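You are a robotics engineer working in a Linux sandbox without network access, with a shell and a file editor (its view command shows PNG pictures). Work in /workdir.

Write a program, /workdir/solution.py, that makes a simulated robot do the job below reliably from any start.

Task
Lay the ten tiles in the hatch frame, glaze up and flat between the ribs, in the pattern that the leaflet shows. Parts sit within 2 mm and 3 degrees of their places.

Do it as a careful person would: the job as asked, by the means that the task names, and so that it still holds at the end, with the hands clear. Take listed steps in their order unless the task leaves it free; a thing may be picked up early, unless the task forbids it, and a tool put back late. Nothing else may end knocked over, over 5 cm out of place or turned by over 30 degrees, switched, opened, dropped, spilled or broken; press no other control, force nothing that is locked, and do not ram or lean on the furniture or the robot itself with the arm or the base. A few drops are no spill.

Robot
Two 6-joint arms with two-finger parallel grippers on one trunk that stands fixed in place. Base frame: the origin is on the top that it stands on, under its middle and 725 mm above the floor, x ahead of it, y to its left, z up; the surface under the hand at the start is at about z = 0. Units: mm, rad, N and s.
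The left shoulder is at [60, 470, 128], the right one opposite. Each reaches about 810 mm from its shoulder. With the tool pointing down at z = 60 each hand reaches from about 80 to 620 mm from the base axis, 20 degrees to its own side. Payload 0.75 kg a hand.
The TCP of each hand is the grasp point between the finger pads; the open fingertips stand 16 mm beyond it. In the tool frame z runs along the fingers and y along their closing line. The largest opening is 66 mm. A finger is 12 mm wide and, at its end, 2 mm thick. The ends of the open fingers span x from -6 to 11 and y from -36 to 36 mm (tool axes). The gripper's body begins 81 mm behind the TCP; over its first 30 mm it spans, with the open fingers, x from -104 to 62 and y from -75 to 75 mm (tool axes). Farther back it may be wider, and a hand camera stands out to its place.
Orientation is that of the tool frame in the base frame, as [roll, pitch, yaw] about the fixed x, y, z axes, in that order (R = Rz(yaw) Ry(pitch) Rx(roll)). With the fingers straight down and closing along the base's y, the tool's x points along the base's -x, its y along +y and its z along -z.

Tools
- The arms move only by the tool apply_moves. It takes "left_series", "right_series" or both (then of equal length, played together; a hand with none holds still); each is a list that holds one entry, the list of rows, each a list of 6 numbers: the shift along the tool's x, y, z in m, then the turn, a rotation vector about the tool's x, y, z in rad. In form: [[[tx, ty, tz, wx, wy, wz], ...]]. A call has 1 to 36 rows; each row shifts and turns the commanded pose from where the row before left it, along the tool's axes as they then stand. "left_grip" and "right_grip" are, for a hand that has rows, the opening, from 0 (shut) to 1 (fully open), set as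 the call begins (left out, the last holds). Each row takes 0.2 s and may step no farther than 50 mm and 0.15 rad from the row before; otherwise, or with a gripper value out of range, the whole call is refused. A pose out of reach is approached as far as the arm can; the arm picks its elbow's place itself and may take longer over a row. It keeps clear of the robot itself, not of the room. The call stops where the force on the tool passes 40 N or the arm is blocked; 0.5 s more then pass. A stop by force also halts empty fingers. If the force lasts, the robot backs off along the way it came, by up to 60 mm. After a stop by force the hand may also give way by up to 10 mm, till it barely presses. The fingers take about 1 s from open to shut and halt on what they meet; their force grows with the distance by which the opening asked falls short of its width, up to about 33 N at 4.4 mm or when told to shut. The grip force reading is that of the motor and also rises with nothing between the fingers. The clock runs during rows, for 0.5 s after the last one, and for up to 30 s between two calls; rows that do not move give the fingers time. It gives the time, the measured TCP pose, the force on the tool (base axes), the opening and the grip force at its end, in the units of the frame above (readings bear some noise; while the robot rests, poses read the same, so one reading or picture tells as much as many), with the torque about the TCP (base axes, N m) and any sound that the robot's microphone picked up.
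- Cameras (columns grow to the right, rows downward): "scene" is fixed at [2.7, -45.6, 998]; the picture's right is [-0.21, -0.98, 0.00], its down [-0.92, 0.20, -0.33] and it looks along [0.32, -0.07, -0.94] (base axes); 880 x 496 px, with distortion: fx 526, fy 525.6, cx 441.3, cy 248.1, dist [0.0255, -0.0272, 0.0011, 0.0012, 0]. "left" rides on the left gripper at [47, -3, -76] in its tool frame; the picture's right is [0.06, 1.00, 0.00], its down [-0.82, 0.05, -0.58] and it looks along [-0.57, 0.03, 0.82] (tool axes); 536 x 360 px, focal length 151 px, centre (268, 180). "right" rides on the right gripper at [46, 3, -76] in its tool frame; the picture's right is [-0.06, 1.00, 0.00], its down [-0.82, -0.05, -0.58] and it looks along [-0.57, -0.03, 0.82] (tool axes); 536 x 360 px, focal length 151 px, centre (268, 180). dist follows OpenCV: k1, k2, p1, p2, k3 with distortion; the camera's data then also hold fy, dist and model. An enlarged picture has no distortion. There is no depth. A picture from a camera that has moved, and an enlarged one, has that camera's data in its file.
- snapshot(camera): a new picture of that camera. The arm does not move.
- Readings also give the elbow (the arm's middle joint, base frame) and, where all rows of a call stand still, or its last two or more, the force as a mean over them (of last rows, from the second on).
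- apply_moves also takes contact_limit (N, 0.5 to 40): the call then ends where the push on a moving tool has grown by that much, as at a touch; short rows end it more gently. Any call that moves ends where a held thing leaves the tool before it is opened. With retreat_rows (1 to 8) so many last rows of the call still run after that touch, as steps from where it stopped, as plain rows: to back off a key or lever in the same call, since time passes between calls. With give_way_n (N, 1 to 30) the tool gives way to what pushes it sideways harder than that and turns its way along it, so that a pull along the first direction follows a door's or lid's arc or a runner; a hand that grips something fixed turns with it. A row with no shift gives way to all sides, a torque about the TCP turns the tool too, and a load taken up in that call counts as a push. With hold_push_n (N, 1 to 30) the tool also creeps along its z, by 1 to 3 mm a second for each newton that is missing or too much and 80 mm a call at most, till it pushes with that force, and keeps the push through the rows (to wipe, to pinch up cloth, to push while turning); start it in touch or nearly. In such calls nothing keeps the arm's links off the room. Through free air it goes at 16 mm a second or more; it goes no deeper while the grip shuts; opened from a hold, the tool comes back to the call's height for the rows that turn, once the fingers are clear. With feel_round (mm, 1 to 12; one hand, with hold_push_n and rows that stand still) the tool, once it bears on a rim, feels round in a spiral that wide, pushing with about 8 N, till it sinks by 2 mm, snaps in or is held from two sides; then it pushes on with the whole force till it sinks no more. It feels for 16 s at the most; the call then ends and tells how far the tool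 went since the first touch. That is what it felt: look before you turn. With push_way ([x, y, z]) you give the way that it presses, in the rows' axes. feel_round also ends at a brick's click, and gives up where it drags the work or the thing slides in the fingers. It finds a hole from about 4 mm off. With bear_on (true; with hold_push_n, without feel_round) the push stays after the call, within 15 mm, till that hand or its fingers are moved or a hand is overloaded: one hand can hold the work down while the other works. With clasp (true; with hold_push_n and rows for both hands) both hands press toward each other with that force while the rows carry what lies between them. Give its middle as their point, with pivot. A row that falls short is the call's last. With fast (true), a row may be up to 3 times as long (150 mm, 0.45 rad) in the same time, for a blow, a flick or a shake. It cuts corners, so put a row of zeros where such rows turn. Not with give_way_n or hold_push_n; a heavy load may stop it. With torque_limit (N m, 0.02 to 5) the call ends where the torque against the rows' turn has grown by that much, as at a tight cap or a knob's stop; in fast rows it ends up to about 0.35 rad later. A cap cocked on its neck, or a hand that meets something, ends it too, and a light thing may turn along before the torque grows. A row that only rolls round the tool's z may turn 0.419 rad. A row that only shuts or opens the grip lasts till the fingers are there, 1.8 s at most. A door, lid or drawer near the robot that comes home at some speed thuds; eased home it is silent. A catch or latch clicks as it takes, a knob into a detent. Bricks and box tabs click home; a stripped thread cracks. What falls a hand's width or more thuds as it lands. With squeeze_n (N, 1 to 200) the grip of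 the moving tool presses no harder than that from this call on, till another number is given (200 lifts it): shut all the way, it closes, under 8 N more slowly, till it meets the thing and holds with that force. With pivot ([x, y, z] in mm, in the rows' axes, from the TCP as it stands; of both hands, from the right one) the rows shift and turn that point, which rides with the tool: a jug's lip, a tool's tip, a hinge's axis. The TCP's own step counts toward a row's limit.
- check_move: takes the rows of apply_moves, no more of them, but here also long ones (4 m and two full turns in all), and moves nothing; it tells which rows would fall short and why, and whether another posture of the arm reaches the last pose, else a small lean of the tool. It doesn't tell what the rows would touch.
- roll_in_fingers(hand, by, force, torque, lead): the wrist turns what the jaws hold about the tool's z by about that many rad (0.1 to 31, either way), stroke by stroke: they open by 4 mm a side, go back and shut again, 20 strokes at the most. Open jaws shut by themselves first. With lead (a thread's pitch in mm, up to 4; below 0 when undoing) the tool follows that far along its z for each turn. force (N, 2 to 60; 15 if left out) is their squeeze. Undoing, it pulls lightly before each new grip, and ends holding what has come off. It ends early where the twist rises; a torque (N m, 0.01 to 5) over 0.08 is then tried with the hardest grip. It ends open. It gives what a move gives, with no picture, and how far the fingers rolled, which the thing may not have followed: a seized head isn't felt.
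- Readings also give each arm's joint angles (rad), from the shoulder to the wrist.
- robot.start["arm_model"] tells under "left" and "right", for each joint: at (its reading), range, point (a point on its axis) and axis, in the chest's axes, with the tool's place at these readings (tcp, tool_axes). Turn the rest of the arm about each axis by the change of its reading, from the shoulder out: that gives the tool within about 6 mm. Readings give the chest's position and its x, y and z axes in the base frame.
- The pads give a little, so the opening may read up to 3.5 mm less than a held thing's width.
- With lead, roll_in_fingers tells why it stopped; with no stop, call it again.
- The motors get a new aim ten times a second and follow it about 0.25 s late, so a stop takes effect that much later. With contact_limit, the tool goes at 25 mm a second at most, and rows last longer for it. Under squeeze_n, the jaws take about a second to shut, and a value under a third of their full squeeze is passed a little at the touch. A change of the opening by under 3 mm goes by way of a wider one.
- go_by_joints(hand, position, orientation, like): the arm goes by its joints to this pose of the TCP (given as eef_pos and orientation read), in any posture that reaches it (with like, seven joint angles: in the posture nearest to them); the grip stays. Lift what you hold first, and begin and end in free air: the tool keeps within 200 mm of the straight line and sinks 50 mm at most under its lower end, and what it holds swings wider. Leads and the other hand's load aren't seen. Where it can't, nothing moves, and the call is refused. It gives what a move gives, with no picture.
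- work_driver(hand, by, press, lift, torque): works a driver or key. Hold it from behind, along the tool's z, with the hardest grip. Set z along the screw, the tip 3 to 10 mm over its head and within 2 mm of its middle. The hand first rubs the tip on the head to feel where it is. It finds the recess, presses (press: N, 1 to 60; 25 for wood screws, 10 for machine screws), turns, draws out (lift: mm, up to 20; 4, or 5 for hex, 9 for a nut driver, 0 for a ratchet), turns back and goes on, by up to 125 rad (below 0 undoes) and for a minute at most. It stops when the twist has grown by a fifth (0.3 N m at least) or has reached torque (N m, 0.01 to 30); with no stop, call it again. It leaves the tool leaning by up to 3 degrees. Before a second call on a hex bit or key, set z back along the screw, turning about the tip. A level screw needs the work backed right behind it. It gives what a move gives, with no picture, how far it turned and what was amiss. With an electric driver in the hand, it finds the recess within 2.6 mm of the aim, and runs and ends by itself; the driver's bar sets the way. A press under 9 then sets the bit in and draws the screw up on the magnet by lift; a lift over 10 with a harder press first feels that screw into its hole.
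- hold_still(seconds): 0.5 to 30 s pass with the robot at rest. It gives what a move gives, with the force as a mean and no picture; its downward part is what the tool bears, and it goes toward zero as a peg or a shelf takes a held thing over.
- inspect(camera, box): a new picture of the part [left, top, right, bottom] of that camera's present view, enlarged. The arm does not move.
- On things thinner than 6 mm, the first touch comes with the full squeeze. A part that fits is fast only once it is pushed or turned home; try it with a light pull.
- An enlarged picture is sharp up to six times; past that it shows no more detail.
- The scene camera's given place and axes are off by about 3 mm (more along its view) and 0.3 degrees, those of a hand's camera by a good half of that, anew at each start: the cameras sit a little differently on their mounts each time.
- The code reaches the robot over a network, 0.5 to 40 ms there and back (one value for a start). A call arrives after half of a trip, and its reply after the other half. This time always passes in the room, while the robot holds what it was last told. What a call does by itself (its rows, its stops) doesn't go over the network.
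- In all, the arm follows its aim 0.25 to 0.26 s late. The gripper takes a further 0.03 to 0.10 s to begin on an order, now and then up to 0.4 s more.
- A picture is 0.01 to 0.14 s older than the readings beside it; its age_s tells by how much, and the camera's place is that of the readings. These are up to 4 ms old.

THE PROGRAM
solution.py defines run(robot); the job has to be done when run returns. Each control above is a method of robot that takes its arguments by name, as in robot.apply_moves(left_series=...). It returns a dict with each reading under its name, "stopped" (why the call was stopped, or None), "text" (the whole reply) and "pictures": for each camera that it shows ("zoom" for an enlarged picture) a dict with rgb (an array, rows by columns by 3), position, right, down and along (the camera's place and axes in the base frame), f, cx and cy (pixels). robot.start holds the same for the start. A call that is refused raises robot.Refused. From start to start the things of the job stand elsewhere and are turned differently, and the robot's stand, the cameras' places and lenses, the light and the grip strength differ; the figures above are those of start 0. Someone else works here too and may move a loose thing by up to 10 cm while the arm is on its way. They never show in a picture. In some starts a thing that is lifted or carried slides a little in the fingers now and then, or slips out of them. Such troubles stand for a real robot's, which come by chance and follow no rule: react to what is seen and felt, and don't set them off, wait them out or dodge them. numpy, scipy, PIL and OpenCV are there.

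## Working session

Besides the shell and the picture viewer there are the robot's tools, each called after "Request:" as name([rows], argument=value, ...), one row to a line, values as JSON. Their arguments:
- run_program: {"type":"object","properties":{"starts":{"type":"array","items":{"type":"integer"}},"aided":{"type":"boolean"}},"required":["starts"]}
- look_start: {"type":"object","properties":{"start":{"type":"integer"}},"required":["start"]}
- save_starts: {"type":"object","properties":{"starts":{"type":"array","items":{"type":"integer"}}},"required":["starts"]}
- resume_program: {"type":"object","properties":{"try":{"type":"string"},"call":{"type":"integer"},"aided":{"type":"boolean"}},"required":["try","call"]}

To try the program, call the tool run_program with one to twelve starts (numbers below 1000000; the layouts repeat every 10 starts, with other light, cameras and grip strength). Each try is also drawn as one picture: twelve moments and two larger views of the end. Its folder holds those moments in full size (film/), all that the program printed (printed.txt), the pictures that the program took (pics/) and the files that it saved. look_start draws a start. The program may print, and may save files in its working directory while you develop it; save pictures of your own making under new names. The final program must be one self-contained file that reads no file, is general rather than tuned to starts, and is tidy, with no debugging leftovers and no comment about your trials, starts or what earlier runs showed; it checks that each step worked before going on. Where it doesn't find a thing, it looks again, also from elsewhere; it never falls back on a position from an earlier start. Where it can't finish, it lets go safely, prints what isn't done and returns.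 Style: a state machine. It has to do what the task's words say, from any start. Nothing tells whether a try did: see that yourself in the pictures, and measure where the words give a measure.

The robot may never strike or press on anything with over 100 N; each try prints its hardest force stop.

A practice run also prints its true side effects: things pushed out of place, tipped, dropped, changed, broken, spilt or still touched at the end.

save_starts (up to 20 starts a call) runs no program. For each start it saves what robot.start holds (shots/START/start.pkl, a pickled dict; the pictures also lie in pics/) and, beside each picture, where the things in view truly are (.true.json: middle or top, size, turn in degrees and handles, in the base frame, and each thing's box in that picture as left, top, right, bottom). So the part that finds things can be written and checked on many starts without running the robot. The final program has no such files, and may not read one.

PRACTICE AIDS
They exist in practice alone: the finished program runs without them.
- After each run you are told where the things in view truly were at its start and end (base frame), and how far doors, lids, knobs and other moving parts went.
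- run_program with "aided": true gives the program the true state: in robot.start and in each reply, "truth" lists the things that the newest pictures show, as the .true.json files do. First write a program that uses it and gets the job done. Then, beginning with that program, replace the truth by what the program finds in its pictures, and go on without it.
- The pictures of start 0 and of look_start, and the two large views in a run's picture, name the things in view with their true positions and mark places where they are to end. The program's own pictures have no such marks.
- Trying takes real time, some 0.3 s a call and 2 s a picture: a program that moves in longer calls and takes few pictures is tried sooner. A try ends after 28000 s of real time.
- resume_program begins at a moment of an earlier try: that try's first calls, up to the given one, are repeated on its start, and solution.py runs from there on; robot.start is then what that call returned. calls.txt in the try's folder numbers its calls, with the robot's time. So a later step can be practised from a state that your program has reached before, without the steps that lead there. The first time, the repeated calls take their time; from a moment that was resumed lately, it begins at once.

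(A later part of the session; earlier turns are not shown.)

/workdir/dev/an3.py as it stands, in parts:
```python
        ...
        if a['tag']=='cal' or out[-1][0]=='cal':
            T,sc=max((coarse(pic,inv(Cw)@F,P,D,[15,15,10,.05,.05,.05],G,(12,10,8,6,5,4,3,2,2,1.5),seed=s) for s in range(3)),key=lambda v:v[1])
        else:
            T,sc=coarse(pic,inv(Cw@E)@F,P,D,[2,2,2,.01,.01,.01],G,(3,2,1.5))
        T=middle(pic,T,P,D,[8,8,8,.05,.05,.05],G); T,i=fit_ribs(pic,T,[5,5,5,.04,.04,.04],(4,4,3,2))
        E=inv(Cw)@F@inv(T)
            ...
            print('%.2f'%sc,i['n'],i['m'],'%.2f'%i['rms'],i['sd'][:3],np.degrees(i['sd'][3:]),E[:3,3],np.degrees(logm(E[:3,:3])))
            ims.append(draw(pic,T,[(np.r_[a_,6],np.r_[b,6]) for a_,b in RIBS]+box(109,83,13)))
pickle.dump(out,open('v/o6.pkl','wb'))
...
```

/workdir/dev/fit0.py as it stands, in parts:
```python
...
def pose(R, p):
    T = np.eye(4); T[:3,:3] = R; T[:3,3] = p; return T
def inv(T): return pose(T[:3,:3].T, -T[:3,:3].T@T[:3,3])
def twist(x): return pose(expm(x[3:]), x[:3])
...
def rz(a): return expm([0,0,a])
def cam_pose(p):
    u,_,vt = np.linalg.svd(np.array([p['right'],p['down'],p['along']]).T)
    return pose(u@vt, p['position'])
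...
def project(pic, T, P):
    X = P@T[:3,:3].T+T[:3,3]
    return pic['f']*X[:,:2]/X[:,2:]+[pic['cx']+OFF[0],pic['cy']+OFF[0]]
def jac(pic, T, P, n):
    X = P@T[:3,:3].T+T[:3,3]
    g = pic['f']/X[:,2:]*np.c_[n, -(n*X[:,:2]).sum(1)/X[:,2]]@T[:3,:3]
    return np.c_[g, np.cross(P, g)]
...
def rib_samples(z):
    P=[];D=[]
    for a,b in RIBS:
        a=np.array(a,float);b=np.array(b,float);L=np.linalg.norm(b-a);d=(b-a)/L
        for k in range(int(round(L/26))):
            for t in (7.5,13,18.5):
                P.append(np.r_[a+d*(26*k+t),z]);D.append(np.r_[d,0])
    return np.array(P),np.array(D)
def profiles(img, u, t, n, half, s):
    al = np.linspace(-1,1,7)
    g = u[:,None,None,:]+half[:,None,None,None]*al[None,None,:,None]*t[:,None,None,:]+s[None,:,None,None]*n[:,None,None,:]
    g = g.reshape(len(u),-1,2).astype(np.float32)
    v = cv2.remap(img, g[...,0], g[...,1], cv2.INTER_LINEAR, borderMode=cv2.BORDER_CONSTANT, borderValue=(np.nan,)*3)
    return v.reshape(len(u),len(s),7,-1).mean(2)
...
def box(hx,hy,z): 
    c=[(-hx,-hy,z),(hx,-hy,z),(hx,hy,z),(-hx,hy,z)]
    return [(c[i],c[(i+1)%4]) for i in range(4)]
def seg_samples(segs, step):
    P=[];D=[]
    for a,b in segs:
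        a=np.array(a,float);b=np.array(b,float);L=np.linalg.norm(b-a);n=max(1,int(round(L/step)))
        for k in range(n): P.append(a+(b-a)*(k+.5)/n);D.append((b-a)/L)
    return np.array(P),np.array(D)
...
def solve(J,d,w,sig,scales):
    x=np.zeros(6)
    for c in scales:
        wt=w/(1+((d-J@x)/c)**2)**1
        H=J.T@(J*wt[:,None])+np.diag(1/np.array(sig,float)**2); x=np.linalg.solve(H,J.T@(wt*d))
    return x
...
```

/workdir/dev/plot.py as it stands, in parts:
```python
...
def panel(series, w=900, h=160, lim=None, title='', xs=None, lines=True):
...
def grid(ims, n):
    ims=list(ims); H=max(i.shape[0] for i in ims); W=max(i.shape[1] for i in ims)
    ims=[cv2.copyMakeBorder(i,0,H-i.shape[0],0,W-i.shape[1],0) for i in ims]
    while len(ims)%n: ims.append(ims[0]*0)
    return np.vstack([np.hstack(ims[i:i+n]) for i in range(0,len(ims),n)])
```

View /workdir/v/a.png

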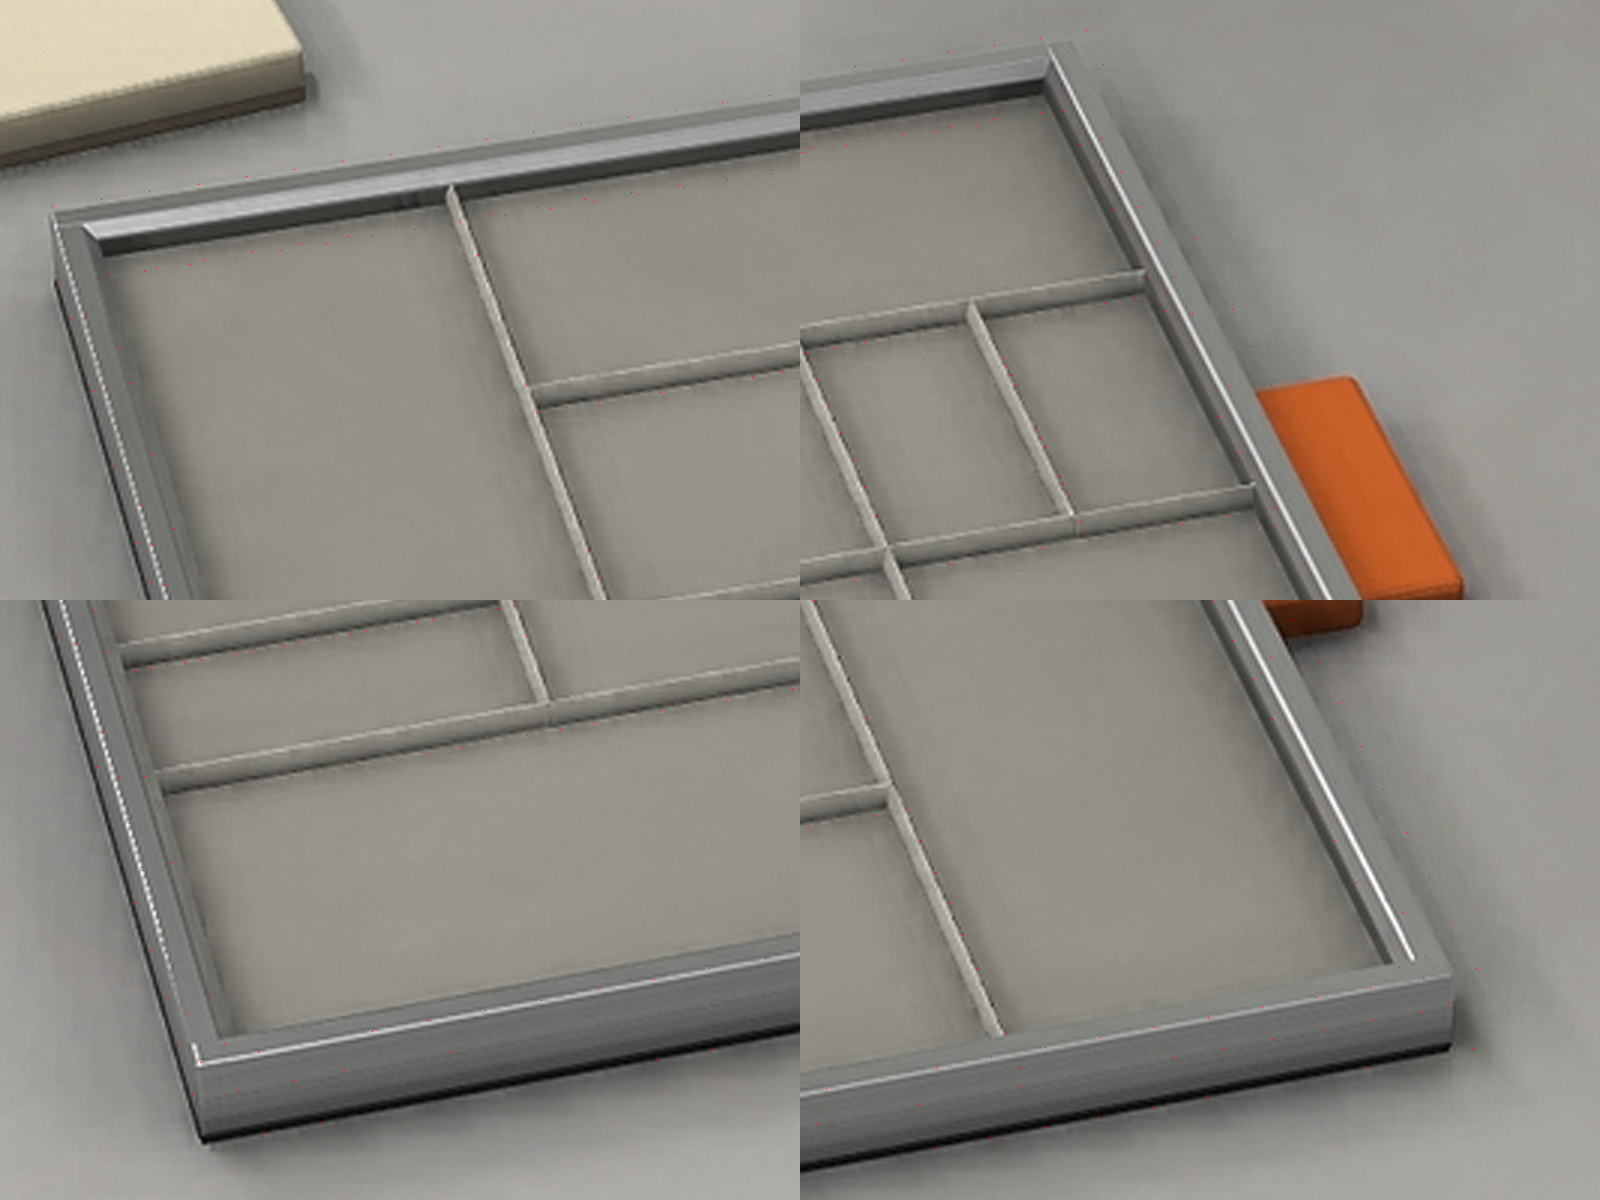

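```bash
cd /workdir && cat > dev/an4.py <<'EOF'
import pickle, json
from fit0 import *; from plot import *; from base import read_pose
from scipy.optimize import least_squares
np.set_printoptions(precision=2, suppress=True, linewidth=200)
pic=json.load(open('runs/002_start8/pics/002_zoom.json')); pic['rgb']=cv2.imread('runs/002_start8/pics/002_zoom.png')[...,::-1].copy()
yaw=np.radians(-98); F=pose(rz(yaw),np.array([351,-144,0])-rz(yaw)@[0,8.5,0])
T0=inv(cam_pose(pic))@F
U=(np.array([(500,313),(1622,142),(798,1312),(2102,1072),(804,1395),(2099,1150),(505,390)])+.5)/3-.5
def pts(hy,h): return np.array([(-109,-hy,h),(-109,hy,h),(109,-hy,h),(109,hy,h),(109,-hy,0),(109,hy,0),(-109,-hy,0)],float)
r=least_squares(lambda x:np.r_[(project(pic,T0@twist(x[:6]),pts(x[6],x[7]))-U).ravel(),x[3:5]/.01],[0]*6+[83,13])
print(r.x,r.fun); T=T0@twist(r.x[:6]); c=inv(T)[:3,3]; print('cam',c)
g=pic['rgb'].astype(np.float32).mean(2)
def prof(ax,v0,a,b,z=0,W=16):
    s=np.arange(-W,W,.1); t=np.linspace(a,b,60)
    P=np.zeros((len(s),60,3)); P[...,ax]=v0+s[:,None]; P[...,1-ax]=t; P[...,2]=z
    u=project(pic,T,P.reshape(-1,3)).reshape(len(s),60,2).astype(np.float32)
    p=cv2.remap(g,u,None,cv2.INTER_CUBIC).mean(1)
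    d=np.gradient(p); k=[i for i in range(1,len(s)-1) if abs(d[i])>.7 and abs(d[i])>=abs(d[i-1]) and abs(d[i])>abs(d[i+1])]
    print('ax',ax,'v0',v0,'k=%.3f'%((v0-c[ax])/c[2]),[(round(float(v0+s[i]),1),round(float(d[i]),1)) for i in k])
    return panel([p],xs=[s],w=700,h=130,title=f'{ax} {v0}')
ims=[prof(0,-114,-15,60),prof(0,102,-70,15),prof(1,-81,-95,-15),prof(1,86,40,95),prof(0,0,-15,20),prof(0,52,-70,15),prof(1,-26,-95,-15),prof(1,26,15,95),prof(0,-52,-15,20),prof(0,26,-70,-35)]
cv2.imwrite('v/a.png',grid(ims,2))
EOF
python3 dev/an4.py
```

```text
[-5.67  0.11 -7.75 -0.    0.    0.01 83.78 13.42] [-0.29  0.39 -0.25 -0.39 -0.1   0.19  0.47 -0.13 -0.09 -0.55 -0.25  0.47  0.49  0.03 -0.21  0.23]
cam [ 789.53 -184.36  643.69]
ax 0 v0 -114 k=-1.404 [(-128.6, -3.3), (-127.4, 0.7), (-126.3, -0.9), (-125.1, 3.5), (-123.5, 0.8), (-121.6, 1.3), (-120.2, -7.8), (-116.6, -2.0), (-115.5, 7.2), (-114.3, -0.9), (-112.1, 0.9)]
ax 0 v0 102 k=-1.068 [(90.1, 1.1), (90.8, -4.8), (91.6, 2.4), (93.8, -2.6), (94.5, 12.5), (95.3, -14.2), (96.1, 2.8), (97.1, -0.9), (101.0, -1.3), (102.5, -0.9), (104.9, -1.9), (106.5, 0.9), (107.3, -7.0), (109.0, 11.6), (109.9, -1.3), (110.6, 0.8), (111.5, 1.0), (112.5, 0.9), (113.5, 0.8), (114.7, 0.7), (115.1, 0.7), (115.5, 0.7)]
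ax 1 v0 -81 k=0.161 [(-85.1, -1.4), (-84.6, 4.5), (-84.0, -19.9), (-83.4, 14.8), (-82.9, -0.8), (-82.6, 1.1), (-82.3, -1.3), (-81.7, 16.1), (-81.1, -16.5), (-80.6, 3.5), (-78.8, 0.9), (-78.2, -4.0), (-77.7, 2.1), (-77.1, -0.9), (-76.0, -1.4), (-75.4, 1.1), (-73.9, 1.1), (-72.5, 0.8)]
ax 1 v0 86 k=0.420 [(80.7, 1.7), (81.3, -9.0), (81.9, 1.3), (82.8, 8.5), (83.5, -1.3), (84.3, -4.4), (85.0, 26.0), (85.6, -24.9), (86.3, 4.3), (86.8, -1.0), (89.5, -2.4), (90.1, 0.7), (92.0, 1.4)]
ax 0 v0 0 k=-1.227 [(-15.3, 4.4), (-14.4, -5.1), (-12.7, -1.2), (-10.5, -3.5), (-9.5, 7.6), (-8.6, -1.1), (-6.5, 0.8)]
ax 0 v0 52 k=-1.146 [(37.2, -1.2), (38.0, 5.0), (38.9, -5.6), (40.4, -1.3), (42.5, -3.6), (43.5, 8.2), (44.3, -1.3), (45.2, 0.8), (45.5, 0.8), (46.9, 0.8)]
ax 1 v0 -26 k=0.246 [(-25.6, -1.9), (-24.9, 8.5), (-24.3, -0.7), (-23.9, 7.5), (-23.3, -20.4), (-22.7, 7.1), (-22.2, -1.2), (-20.7, 0.9), (-19.7, 0.9)]
ax 1 v0 26 k=0.327 [(27.7, -2.2), (28.3, 7.6), (29.6, 6.5), (30.1, -17.2), (30.7, 5.5), (32.5, 0.7), (33.0, 0.9), (33.3, 1.0)]
ax 0 v0 -52 k=-1.307 [(-67.6, -4.5), (-65.9, -1.1), (-63.7, -3.7), (-63.5, -3.7), (-62.4, 7.5), (-61.4, -1.3), (-60.6, 0.7), (-59.2, 0.7)]
ax 0 v0 26 k=-1.186 [(10.6, -1.1), (11.4, 5.3), (12.3, -6.0), (13.8, -1.3), (16.0, -3.7), (17.0, 8.4), (17.9, -1.3), (18.7, 0.8), (37.2, -1.3), (38.0, 5.4), (38.9, -5.9), (40.4, -1.4)]
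```

View /workdir/v/a.png

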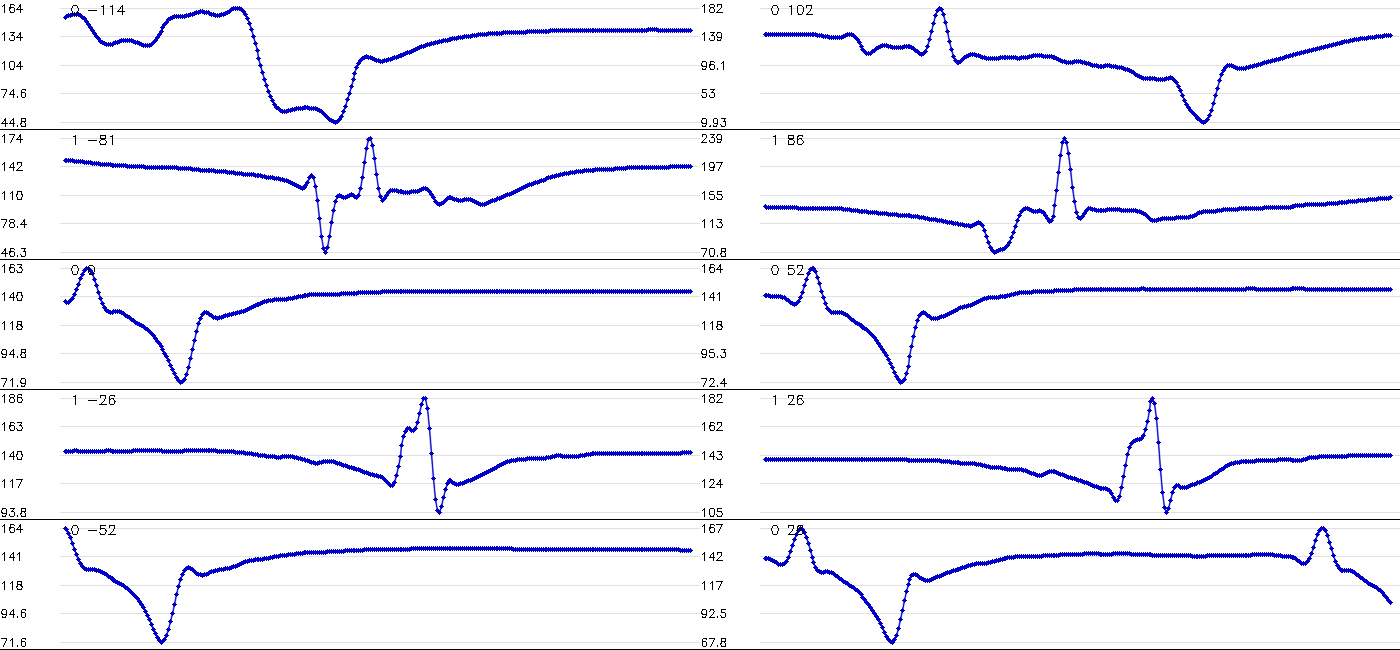

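```bash
cd /workdir
cat >> dev/fit0.py <<'EOF'
GEO=dict(floor=8.4,ridge=12.0,base=.9,wall=11.7,top=13.4,ox=5.0,ch=1.4)
def frame_edges(c,g=GEO):
    """-> P, D, outward side vector S, polarity (+1: brighter toward S), class id"""
    out=[]
    P,D=rib_samples(0)
    for p,d in zip(P,D):
        w=np.cross(d,[0,0,1]); k=(p-c)@w
        if k<0: w=-w;k=-k
        k/=c[2]-g['ridge']; steep=k*(g['ridge']-g['floor'])<g['base']
        out.append((p+(w*g['base']+[0,0,g['floor']] if steep else w*.15+[0,0,g['ridge']]),d,w,-1,0 if steep else 1))
        if k<.35: out.append((p-w*g['base']+[0,0,g['floor']],d,w,1,2))
    P,D=seg_samples(box(104,78,0),8)
    for p,d in zip(P,D):
        w=np.cross(d,[0,0,1]); k=(p-c)@w/(c[2]-g['top'])
        if k>0: out.append((p+w*g['ox']+[0,0,g['top']],d,w,0,3))
        if k>.15: out.append((p-w*g['base']+[0,0,g['floor']],d,w,-1,4))
        if k<-.3: out.append((p+w*g['ox'],d,w,1,5))
    return [np.array(v) for v in zip(*out)]
def fit_edges(pic,T,sig,hidden,reaches=(5,3,2,2),g=GEO):
    img=np.log(pic['rgb'].astype(np.float32).mean(2)+30); img[hidden]=np.nan
    for L in reaches:
        P,D,S,pol,cl=frame_edges(inv(T)[:3,3],g)
        u=project(pic,T,P); t=project(pic,T,P+D*2.7)-u; half=np.linalg.norm(t,axis=1); t/=half[:,None]; n=np.c_[-t[:,1],t[:,0]]
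        n*=np.sign(((project(pic,T,P+S*.5)-u)*n).sum(1))[:,None]
        s=np.arange(-L-3,L+3.01,.5)
        r=gaussian_filter1d(profiles(img,u,t,n,half,s)[...,0],1.2,axis=1,order=1,truncate=3)*2
        r=np.nan_to_num(np.where(pol[:,None]==0,np.abs(r),r*pol[:,None])); r[:,np.abs(s)>L]=0
        k=np.clip(r.argmax(1),1,len(s)-2); i=np.arange(len(r)); a,b,c=r[i,k-1],r[i,k],r[i,k+1]
        ok=(b>.02)&(a>0)&(c>0)
        d=s[k]+.5*np.where(ok,.5*(a-c)/(a-2*b+c-1e-9),0)
        J=jac(pic,T,P,n); x=solve(J,d,ok/.4**2*np.where(cl>2,.3,1),sig,(3,2,1,1,.7,.7))
        T=T@twist(x)
    res=d-J@x; mm=res/np.abs((J[:,:3]*S).sum(1)); kk=((P-inv(T)[:3,3])*S).sum(1)/(inv(T)[2,3]-P[:,2])
    return T,dict(n=int((ok&(np.abs(res)<1)).sum()),m=int(ok.sum()),rms=float(np.sqrt(np.mean(np.minimum(res[ok]**2,1)))),res=np.c_[cl,mm,kk,P,S][ok])
EOF
sed -i 's/^SEG=.*/SEG=[(np.r_[a_,10.5],np.r_[b,10.5]) for a_,b in RIBS]+box(106,80,12.5)/; s/T,i=fit_ribs(pic,T,\[5,5,5,.04,.04,.04\],(4,4,3,2))/T,i=fit_edges(pic,T,[5,5,5,.04,.04,.04],dark)/; s/,i\[.sd.\]\[:3\],np.degrees(i\[.sd.\]\[3:\])//; s/np.r_\[a_,6\],np.r_\[b,6\]/np.r_[a_,12],np.r_[b,12]/' dev/an3.py
cat >> dev/an3.py <<'EOF'
R=np.vstack([o[2]['res'] for o in out if o[0]=='cal'])
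cv2.imwrite('v/b.png',grid([panel([R[R[:,0]==c,1]],xs=[R[R[:,0]==c,2]],lim=(-1.5,1.5),w=500,h=200,lines=False,title=f'class {c} k {R[R[:,0]==c,2].min():.2f}..{R[R[:,0]==c,2].max():.2f}') for c in range(6)],3))
EOF
time python3 dev/an3.py
```

```text
0.72 119 145 0.58 [ 12.05   6.4  -15.3 ] [ 0.69 -0.52  5.23]
0.67 138 157 0.56 [ 8.61  8.51 -8.3 ] [3.34 0.59 6.36]
0.54 103 117 0.56 [ 8.08 16.58 -3.45] [8.37 0.23 6.15]
0.57 93 145 0.74 [-6.15 15.93 -9.85] [ 6.7  -0.46  4.17]
0.59 183 205 0.49 [ -1.6   -0.71 -10.15] [ 4.56 -3.01  3.57]
0.67 113 129 0.49 [ -3.13  -1.08 -21.95] [ 2.49 -1.52  5.56]
0.71 133 157 0.60 [ 6.11  6.81 -7.83] [3.73 1.27 5.86]
0.69 131 160 0.57 [  8.5    6.41 -12.6 ] [1.69 0.89 5.56]
0.73 95 121 0.64 [ 11.23   4.99 -12.15] [ 0.82 -0.64  5.94]
0.61 126 144 0.49 [ 9.91  8.08 -6.49] [-3.12 -0.61  5.7 ]
0.58 138 166 0.58 [ 6.14  2.64 -1.65] [-3.61  0.47  6.72]
0.62 90 116 0.65 [ 4.5   8.48 -2.77] [-3.46  1.54  5.28]
0.62 143 184 0.69 [-0.42  9.73 -3.06] [-5.15 -2.44  3.99]
0.53 121 129 0.47 [5.12 6.52 2.22] [-5.33 -3.66  3.94]
0.63 174 186 0.47 [7.98 3.41 2.24] [-5.58 -3.46  4.28]
0.61 114 126 0.58 [-3.33  9.49 -5.81] [-3.09 -5.    1.24]
0.65 120 135 0.58 [ 6.78 12.66  5.8 ] [-2.29 -7.46 -0.33]
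0.60 129 162 0.63 [-8.19  9.78 -7.2 ] [-3.87 -3.66  2.78]
0.59 87 114 0.63 [-0.93  5.75 -3.02] [-3.38  1.86  9.28]
0.61 110 148 0.64 [  3.27 -10.63  -7.61] [-8.91  1.93  5.86]
0.54 99 107 0.47 [ 3.74  5.46 -3.19] [-4.16  1.28  7.06]
0.58 151 169 0.48 [  3.31  -1.34 -14.65] [0.98 2.33 6.45]
0.62 164 205 0.62 [-4.84  4.5  -7.96] [3.28 3.9  8.09]
0.56 189 230 0.59 [ 4.68  4.94 -7.09] [4.19 1.13 5.7 ]Traceback (most recent call last):
  File "/workdir/dev/an3.py", line 28, in <module>
    cv2.imwrite('v/b.png',grid([panel([R[R[:,0]==c,1]],xs=[R[R[:,0]==c,2]],lim=(-1.5,1.5),w=500,h=200,lines=False,title=f'class {c} k {R[R[:,0]==c,2].min():.2f}..{R[R[:,0]==c,2].max():.2f}') for c in range(6)],3))
                                                                                                                                       ~~~~~~~~~~~~~~~~~~^^
    return umr_minimum(a, axis, None, out, keepdims, initial, where)
ValueError: zero-size array to reduction operation minimum which has no identity

real	0m32.371s
user	0m32.402s
sys	0m1.634s
```

View /workdir/v/b.png

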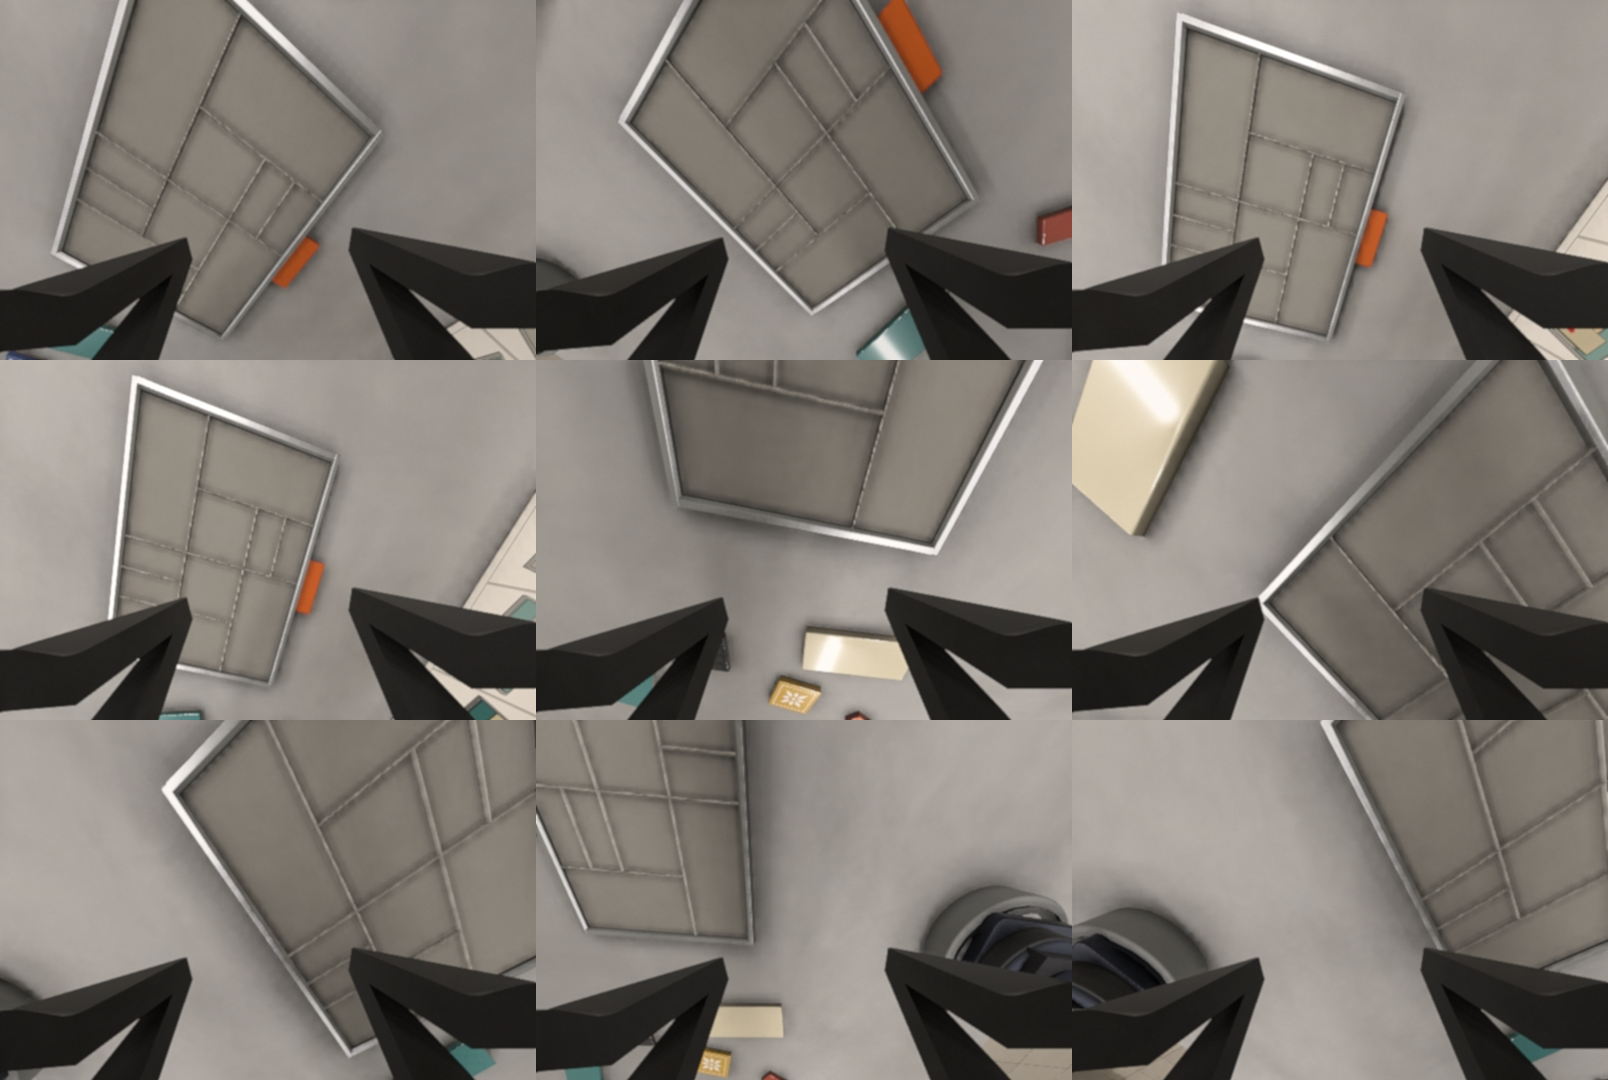

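```bash
cd /workdir && cat > dev/an4.py <<'EOF'
import pickle
from fit0 import *; from plot import *
out=pickle.load(open('v/o6.pkl','rb'))
ims=[]
for j in (0,4):
    tag,T,i,Cw,last,cmd,pic=out[j]
    print({k:v for k,v in pic.items() if k in ('f','cx','cy','age_s')})
    im=cv2.resize(pic['rgb'][...,::-1],None,fx=3,fy=3,interpolation=cv2.INTER_CUBIC)
    P,D,S,pol,cl=frame_edges(inv(T)[:3,3])
    for u,c in zip((project(pic,T,P)+.5)*3-.5,cl):
        if np.abs(u).max()<4000: cv2.circle(im,tuple(int(round(v)) for v in u),2,COL[c],-1)
    ims.append(im[:800])
cv2.imwrite('v/a.png',np.vstack(ims))
EOF
python3 dev/an4.py
```

```text
{'f': 245.2, 'cx': 268.0, 'cy': 291.9, 'age_s': 0.036}
{'f': 245.2, 'cx': 268.0, 'cy': 291.9, 'age_s': 0.026}
```

View /workdir/v/a.png

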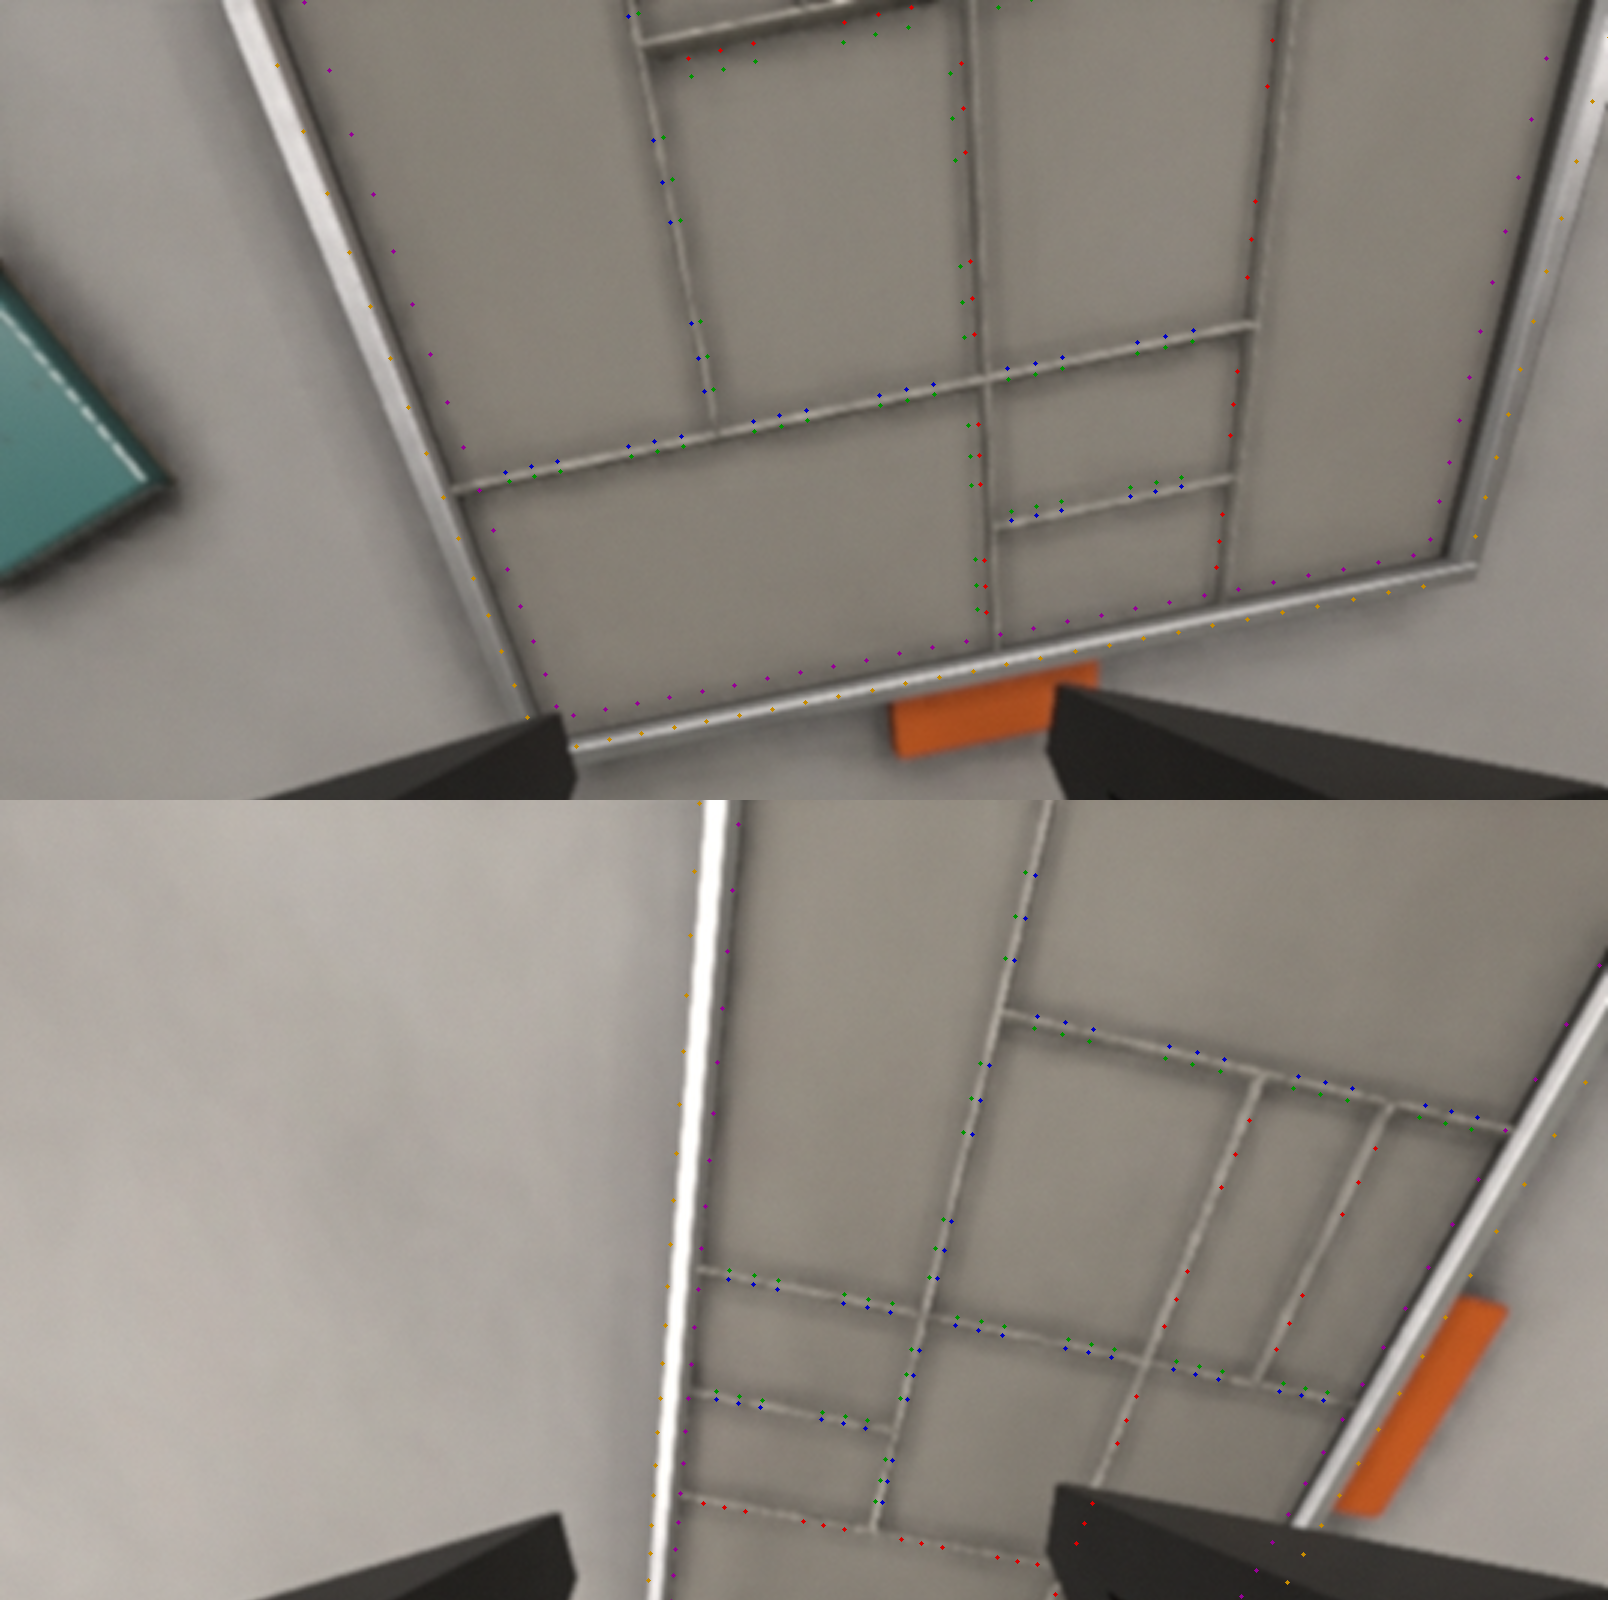

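```bash
cd /workdir && cat >> dev/fit0.py <<'EOF'
def consensus(J, r, s, sig, wgt, rng, M=2500):
    """r: responses in 0..1 along the normals. Best pose step by sampling of peaks."""
    N=len(r); inner=(r[:,1:-1]>r[:,:-2])&(r[:,1:-1]>=r[:,2:])&(r[:,1:-1]>.15)
    i,k=np.nonzero(inner); k=k+1
    if len(i)<8: return np.zeros(6),0
    a,b,c=r[i,k-1],r[i,k],r[i,k+1]; d=s[k]+(s[1]-s[0])*.5*(a-c)/(a-2*b+c-1e-9)
    sig=np.array(sig,float); Jw=J*sig
    pr=b**3*wgt[i]; pick=rng.choice(len(i),(M,7),p=pr/pr.sum())
    A=Jw[i[pick]]; X=np.linalg.solve(A.transpose(0,2,1)@A/.25+np.eye(6),(A.transpose(0,2,1)@d[pick][...,None])/.25)[...,0]
    X[0]=0
    rs=gaussian_filter1d(r,1.0,axis=1)
    def score(X):
        idx=np.clip(np.round((X@Jw.T-s[0])/(s[1]-s[0])).astype(int),0,len(s)-1)
        return rs[np.arange(N),idx]@wgt-.5*(X**2).sum(1)
    X=X[np.argsort(-score(X))[:40]]; A=Jw[i]
    for cc in (1.5,1.2,1,.8,.6):
        w=b*wgt[i]*np.exp(-.5*((X@A.T-d)/cc)**2)/.25
        X=np.linalg.solve(np.einsum('mn,na,nb->mab',w,A,A,optimize=True)+np.eye(6),((w*d)@A)[...,None])[...,0]
    sc=score(X); x=X[sc.argmax()]
    return x*sig, sc.max(), (i,d-A@x,b)
def frame_feats(c,g=GEO):
    out=[]
    P,D=rib_samples(0)
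    for p,d in zip(P,D):
        w=np.cross(d,[0,0,1]); k=(p-c)@w
        if k<0: w=-w
        out.append((p+[0,0,g.get('core',11.0)],d,w,0))
    P,D=seg_samples(box(104,78,0),8)
    for p,d in zip(P,D):
        w=np.cross(d,[0,0,1]); k=(p-c)@w/(c[2]-g['top'])
        if k>0.1: out.append((p-w*g['base']+[0,0,g['wall']],d,w,1))
    return [np.array(v) for v in zip(*out)]
def fit2(pic,T,sig,hidden,reaches=(12,5,3),g=GEO,seed=0):
    img=np.log(pic['rgb'].astype(np.float32).mean(2)+30); img[hidden]=np.nan; rng=np.random.default_rng(seed)
    for L in reaches:
        P,D,S,cl=frame_feats(inv(T)[:3,3],g)
        u=project(pic,T,P); t=project(pic,T,P+D*2.7)-u; half=np.linalg.norm(t,axis=1); t/=half[:,None]; n=np.c_[-t[:,1],t[:,0]]
        sc=((project(pic,T,P+S)-u)*n).sum(1); n*=np.sign(sc)[:,None]; sc=np.abs(sc)
        s=np.arange(-L-8,L+8.01,.5)
        pr=profiles(img,u,t,n,half,s)[...,0]
        r=gaussian_filter1d(pr,1.5,axis=1,order=1,truncate=3)*2/.08
        for j in np.nonzero(cl==0)[0]:
            sg=max(1.1,.6*sc[j])*2; r[j]=-gaussian_filter1d(pr[j],sg,order=2,truncate=3)*sg**2/.02
        r=np.maximum(np.nan_to_num(r),0); r=r/(1+r); r[:,np.abs(s)>L]=0
        J=jac(pic,T,P,n); x,score,(i,res,b)=consensus(J,r,s,sig,np.where(cl==0,1,.5),rng)
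        T=T@twist(x)
    ok=np.abs(res)<1.2; i=i[ok]; res=res[ok]
    kk=((P-inv(T)[:3,3])*S).sum(1)/(inv(T)[2,3]-P[:,2])
    return T,dict(n=len(i),m=int(np.isfinite(pr[:,len(s)//2]).sum()),score=score,rms=float(np.sqrt(np.mean(res**2))),res=np.c_[cl[i],res/sc[i],kk[i],P[i],S[i]])
EOF
sed -i 's/T=middle(pic,T,P,D,\[8,8,8,.05,.05,.05\],G); T,i=fit_edges(pic,T,\[5,5,5,.04,.04,.04\],dark)/T,i=fit2(pic,T,[5,5,8,.05,.05,.04],dark)/; s/for c in range(6)\],3/for c in range(2)],2/; s/for s in range(3))/for s in range(2))/' dev/an3.py; time python3 dev/an3.py
```

```text
0.72 84 104 0.49 [ 2.59  3.1  -3.59] [2.05 2.   6.93]
0.67 112 118 0.28 [ 4.31  3.88 -5.67] [2.04 1.37 6.96]
0.54 77 83 0.43 [ 6.56  0.75 -7.87] [1.95 0.82 6.73]
0.57 125 139 0.42 [ 6.51  4.62 -3.03] [ 6.13 -3.63  2.64]
0.59 116 133 0.18 [-1.09  2.48 -8.96] [ 5.46 -3.    3.28]
0.67 105 115 0.47 [-0.38  2.84 -6.76] [ 5.61 -1.21  5.04]
0.71 109 112 0.36 [ 2.97  2.61 -5.17] [2.86 1.71 6.38]
0.69 117 134 0.38 [ 1.94  1.06 -4.13] [1.48 2.57 6.78]
0.73 87 91 0.33 [ 4.45  3.39 -5.62] [1.6  0.83 7.21]
0.61 122 126 0.35 [ 6.05  3.05 -0.11] [-3.35  0.48  6.31]
0.58 101 106 0.33 [ 7.59  3.28 -1.55] [-3.47 -0.01  6.35]
0.61 111 118 0.39 [3.25 4.44 1.93] [-3.34  1.32  5.66]
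0.62 133 135 0.43 [7.09 0.87 4.21] [-6.16 -4.26  3.31]
0.53 77 93 0.51 [ 5.3  10.11  4.07] [-3.54 -3.99  3.92]
0.62 118 131 0.28 [5.81 6.17 2.08] [-4.8  -2.91  4.58]
0.61 136 146 0.44 [4.17 5.65 4.14] [-2.57 -7.29  0.27]
0.65 84 91 0.46 [ 3.83 11.96 12.12] [-1.02 -7.22  0.05]
0.60 137 147 0.47 [3.28 8.09 3.55] [-2.46 -6.63  1.08]
0.59 108 121 0.45 [ 9.41  4.09 -0.5 ] [-3.75 -1.67  6.22]
0.61 112 118 0.34 [6.29 4.42 0.07] [-3.61  0.39  5.75]
0.54 90 99 0.34 [7.39 4.32 0.1 ] [-3.73 -0.47  5.96]
0.58 132 135 0.39 [ 4.86  1.86 -7.03] [2.41 1.78 6.26]
0.62 140 156 0.49 [ 3.8  -4.14 -6.76] [0.89 2.06 6.66]
0.56 148 150 0.37 [ 3.75  2.61 -8.33] [3.33 1.38 5.78]
real	0m25.296s
user	0m35.967s
sys	0m1.274s
```

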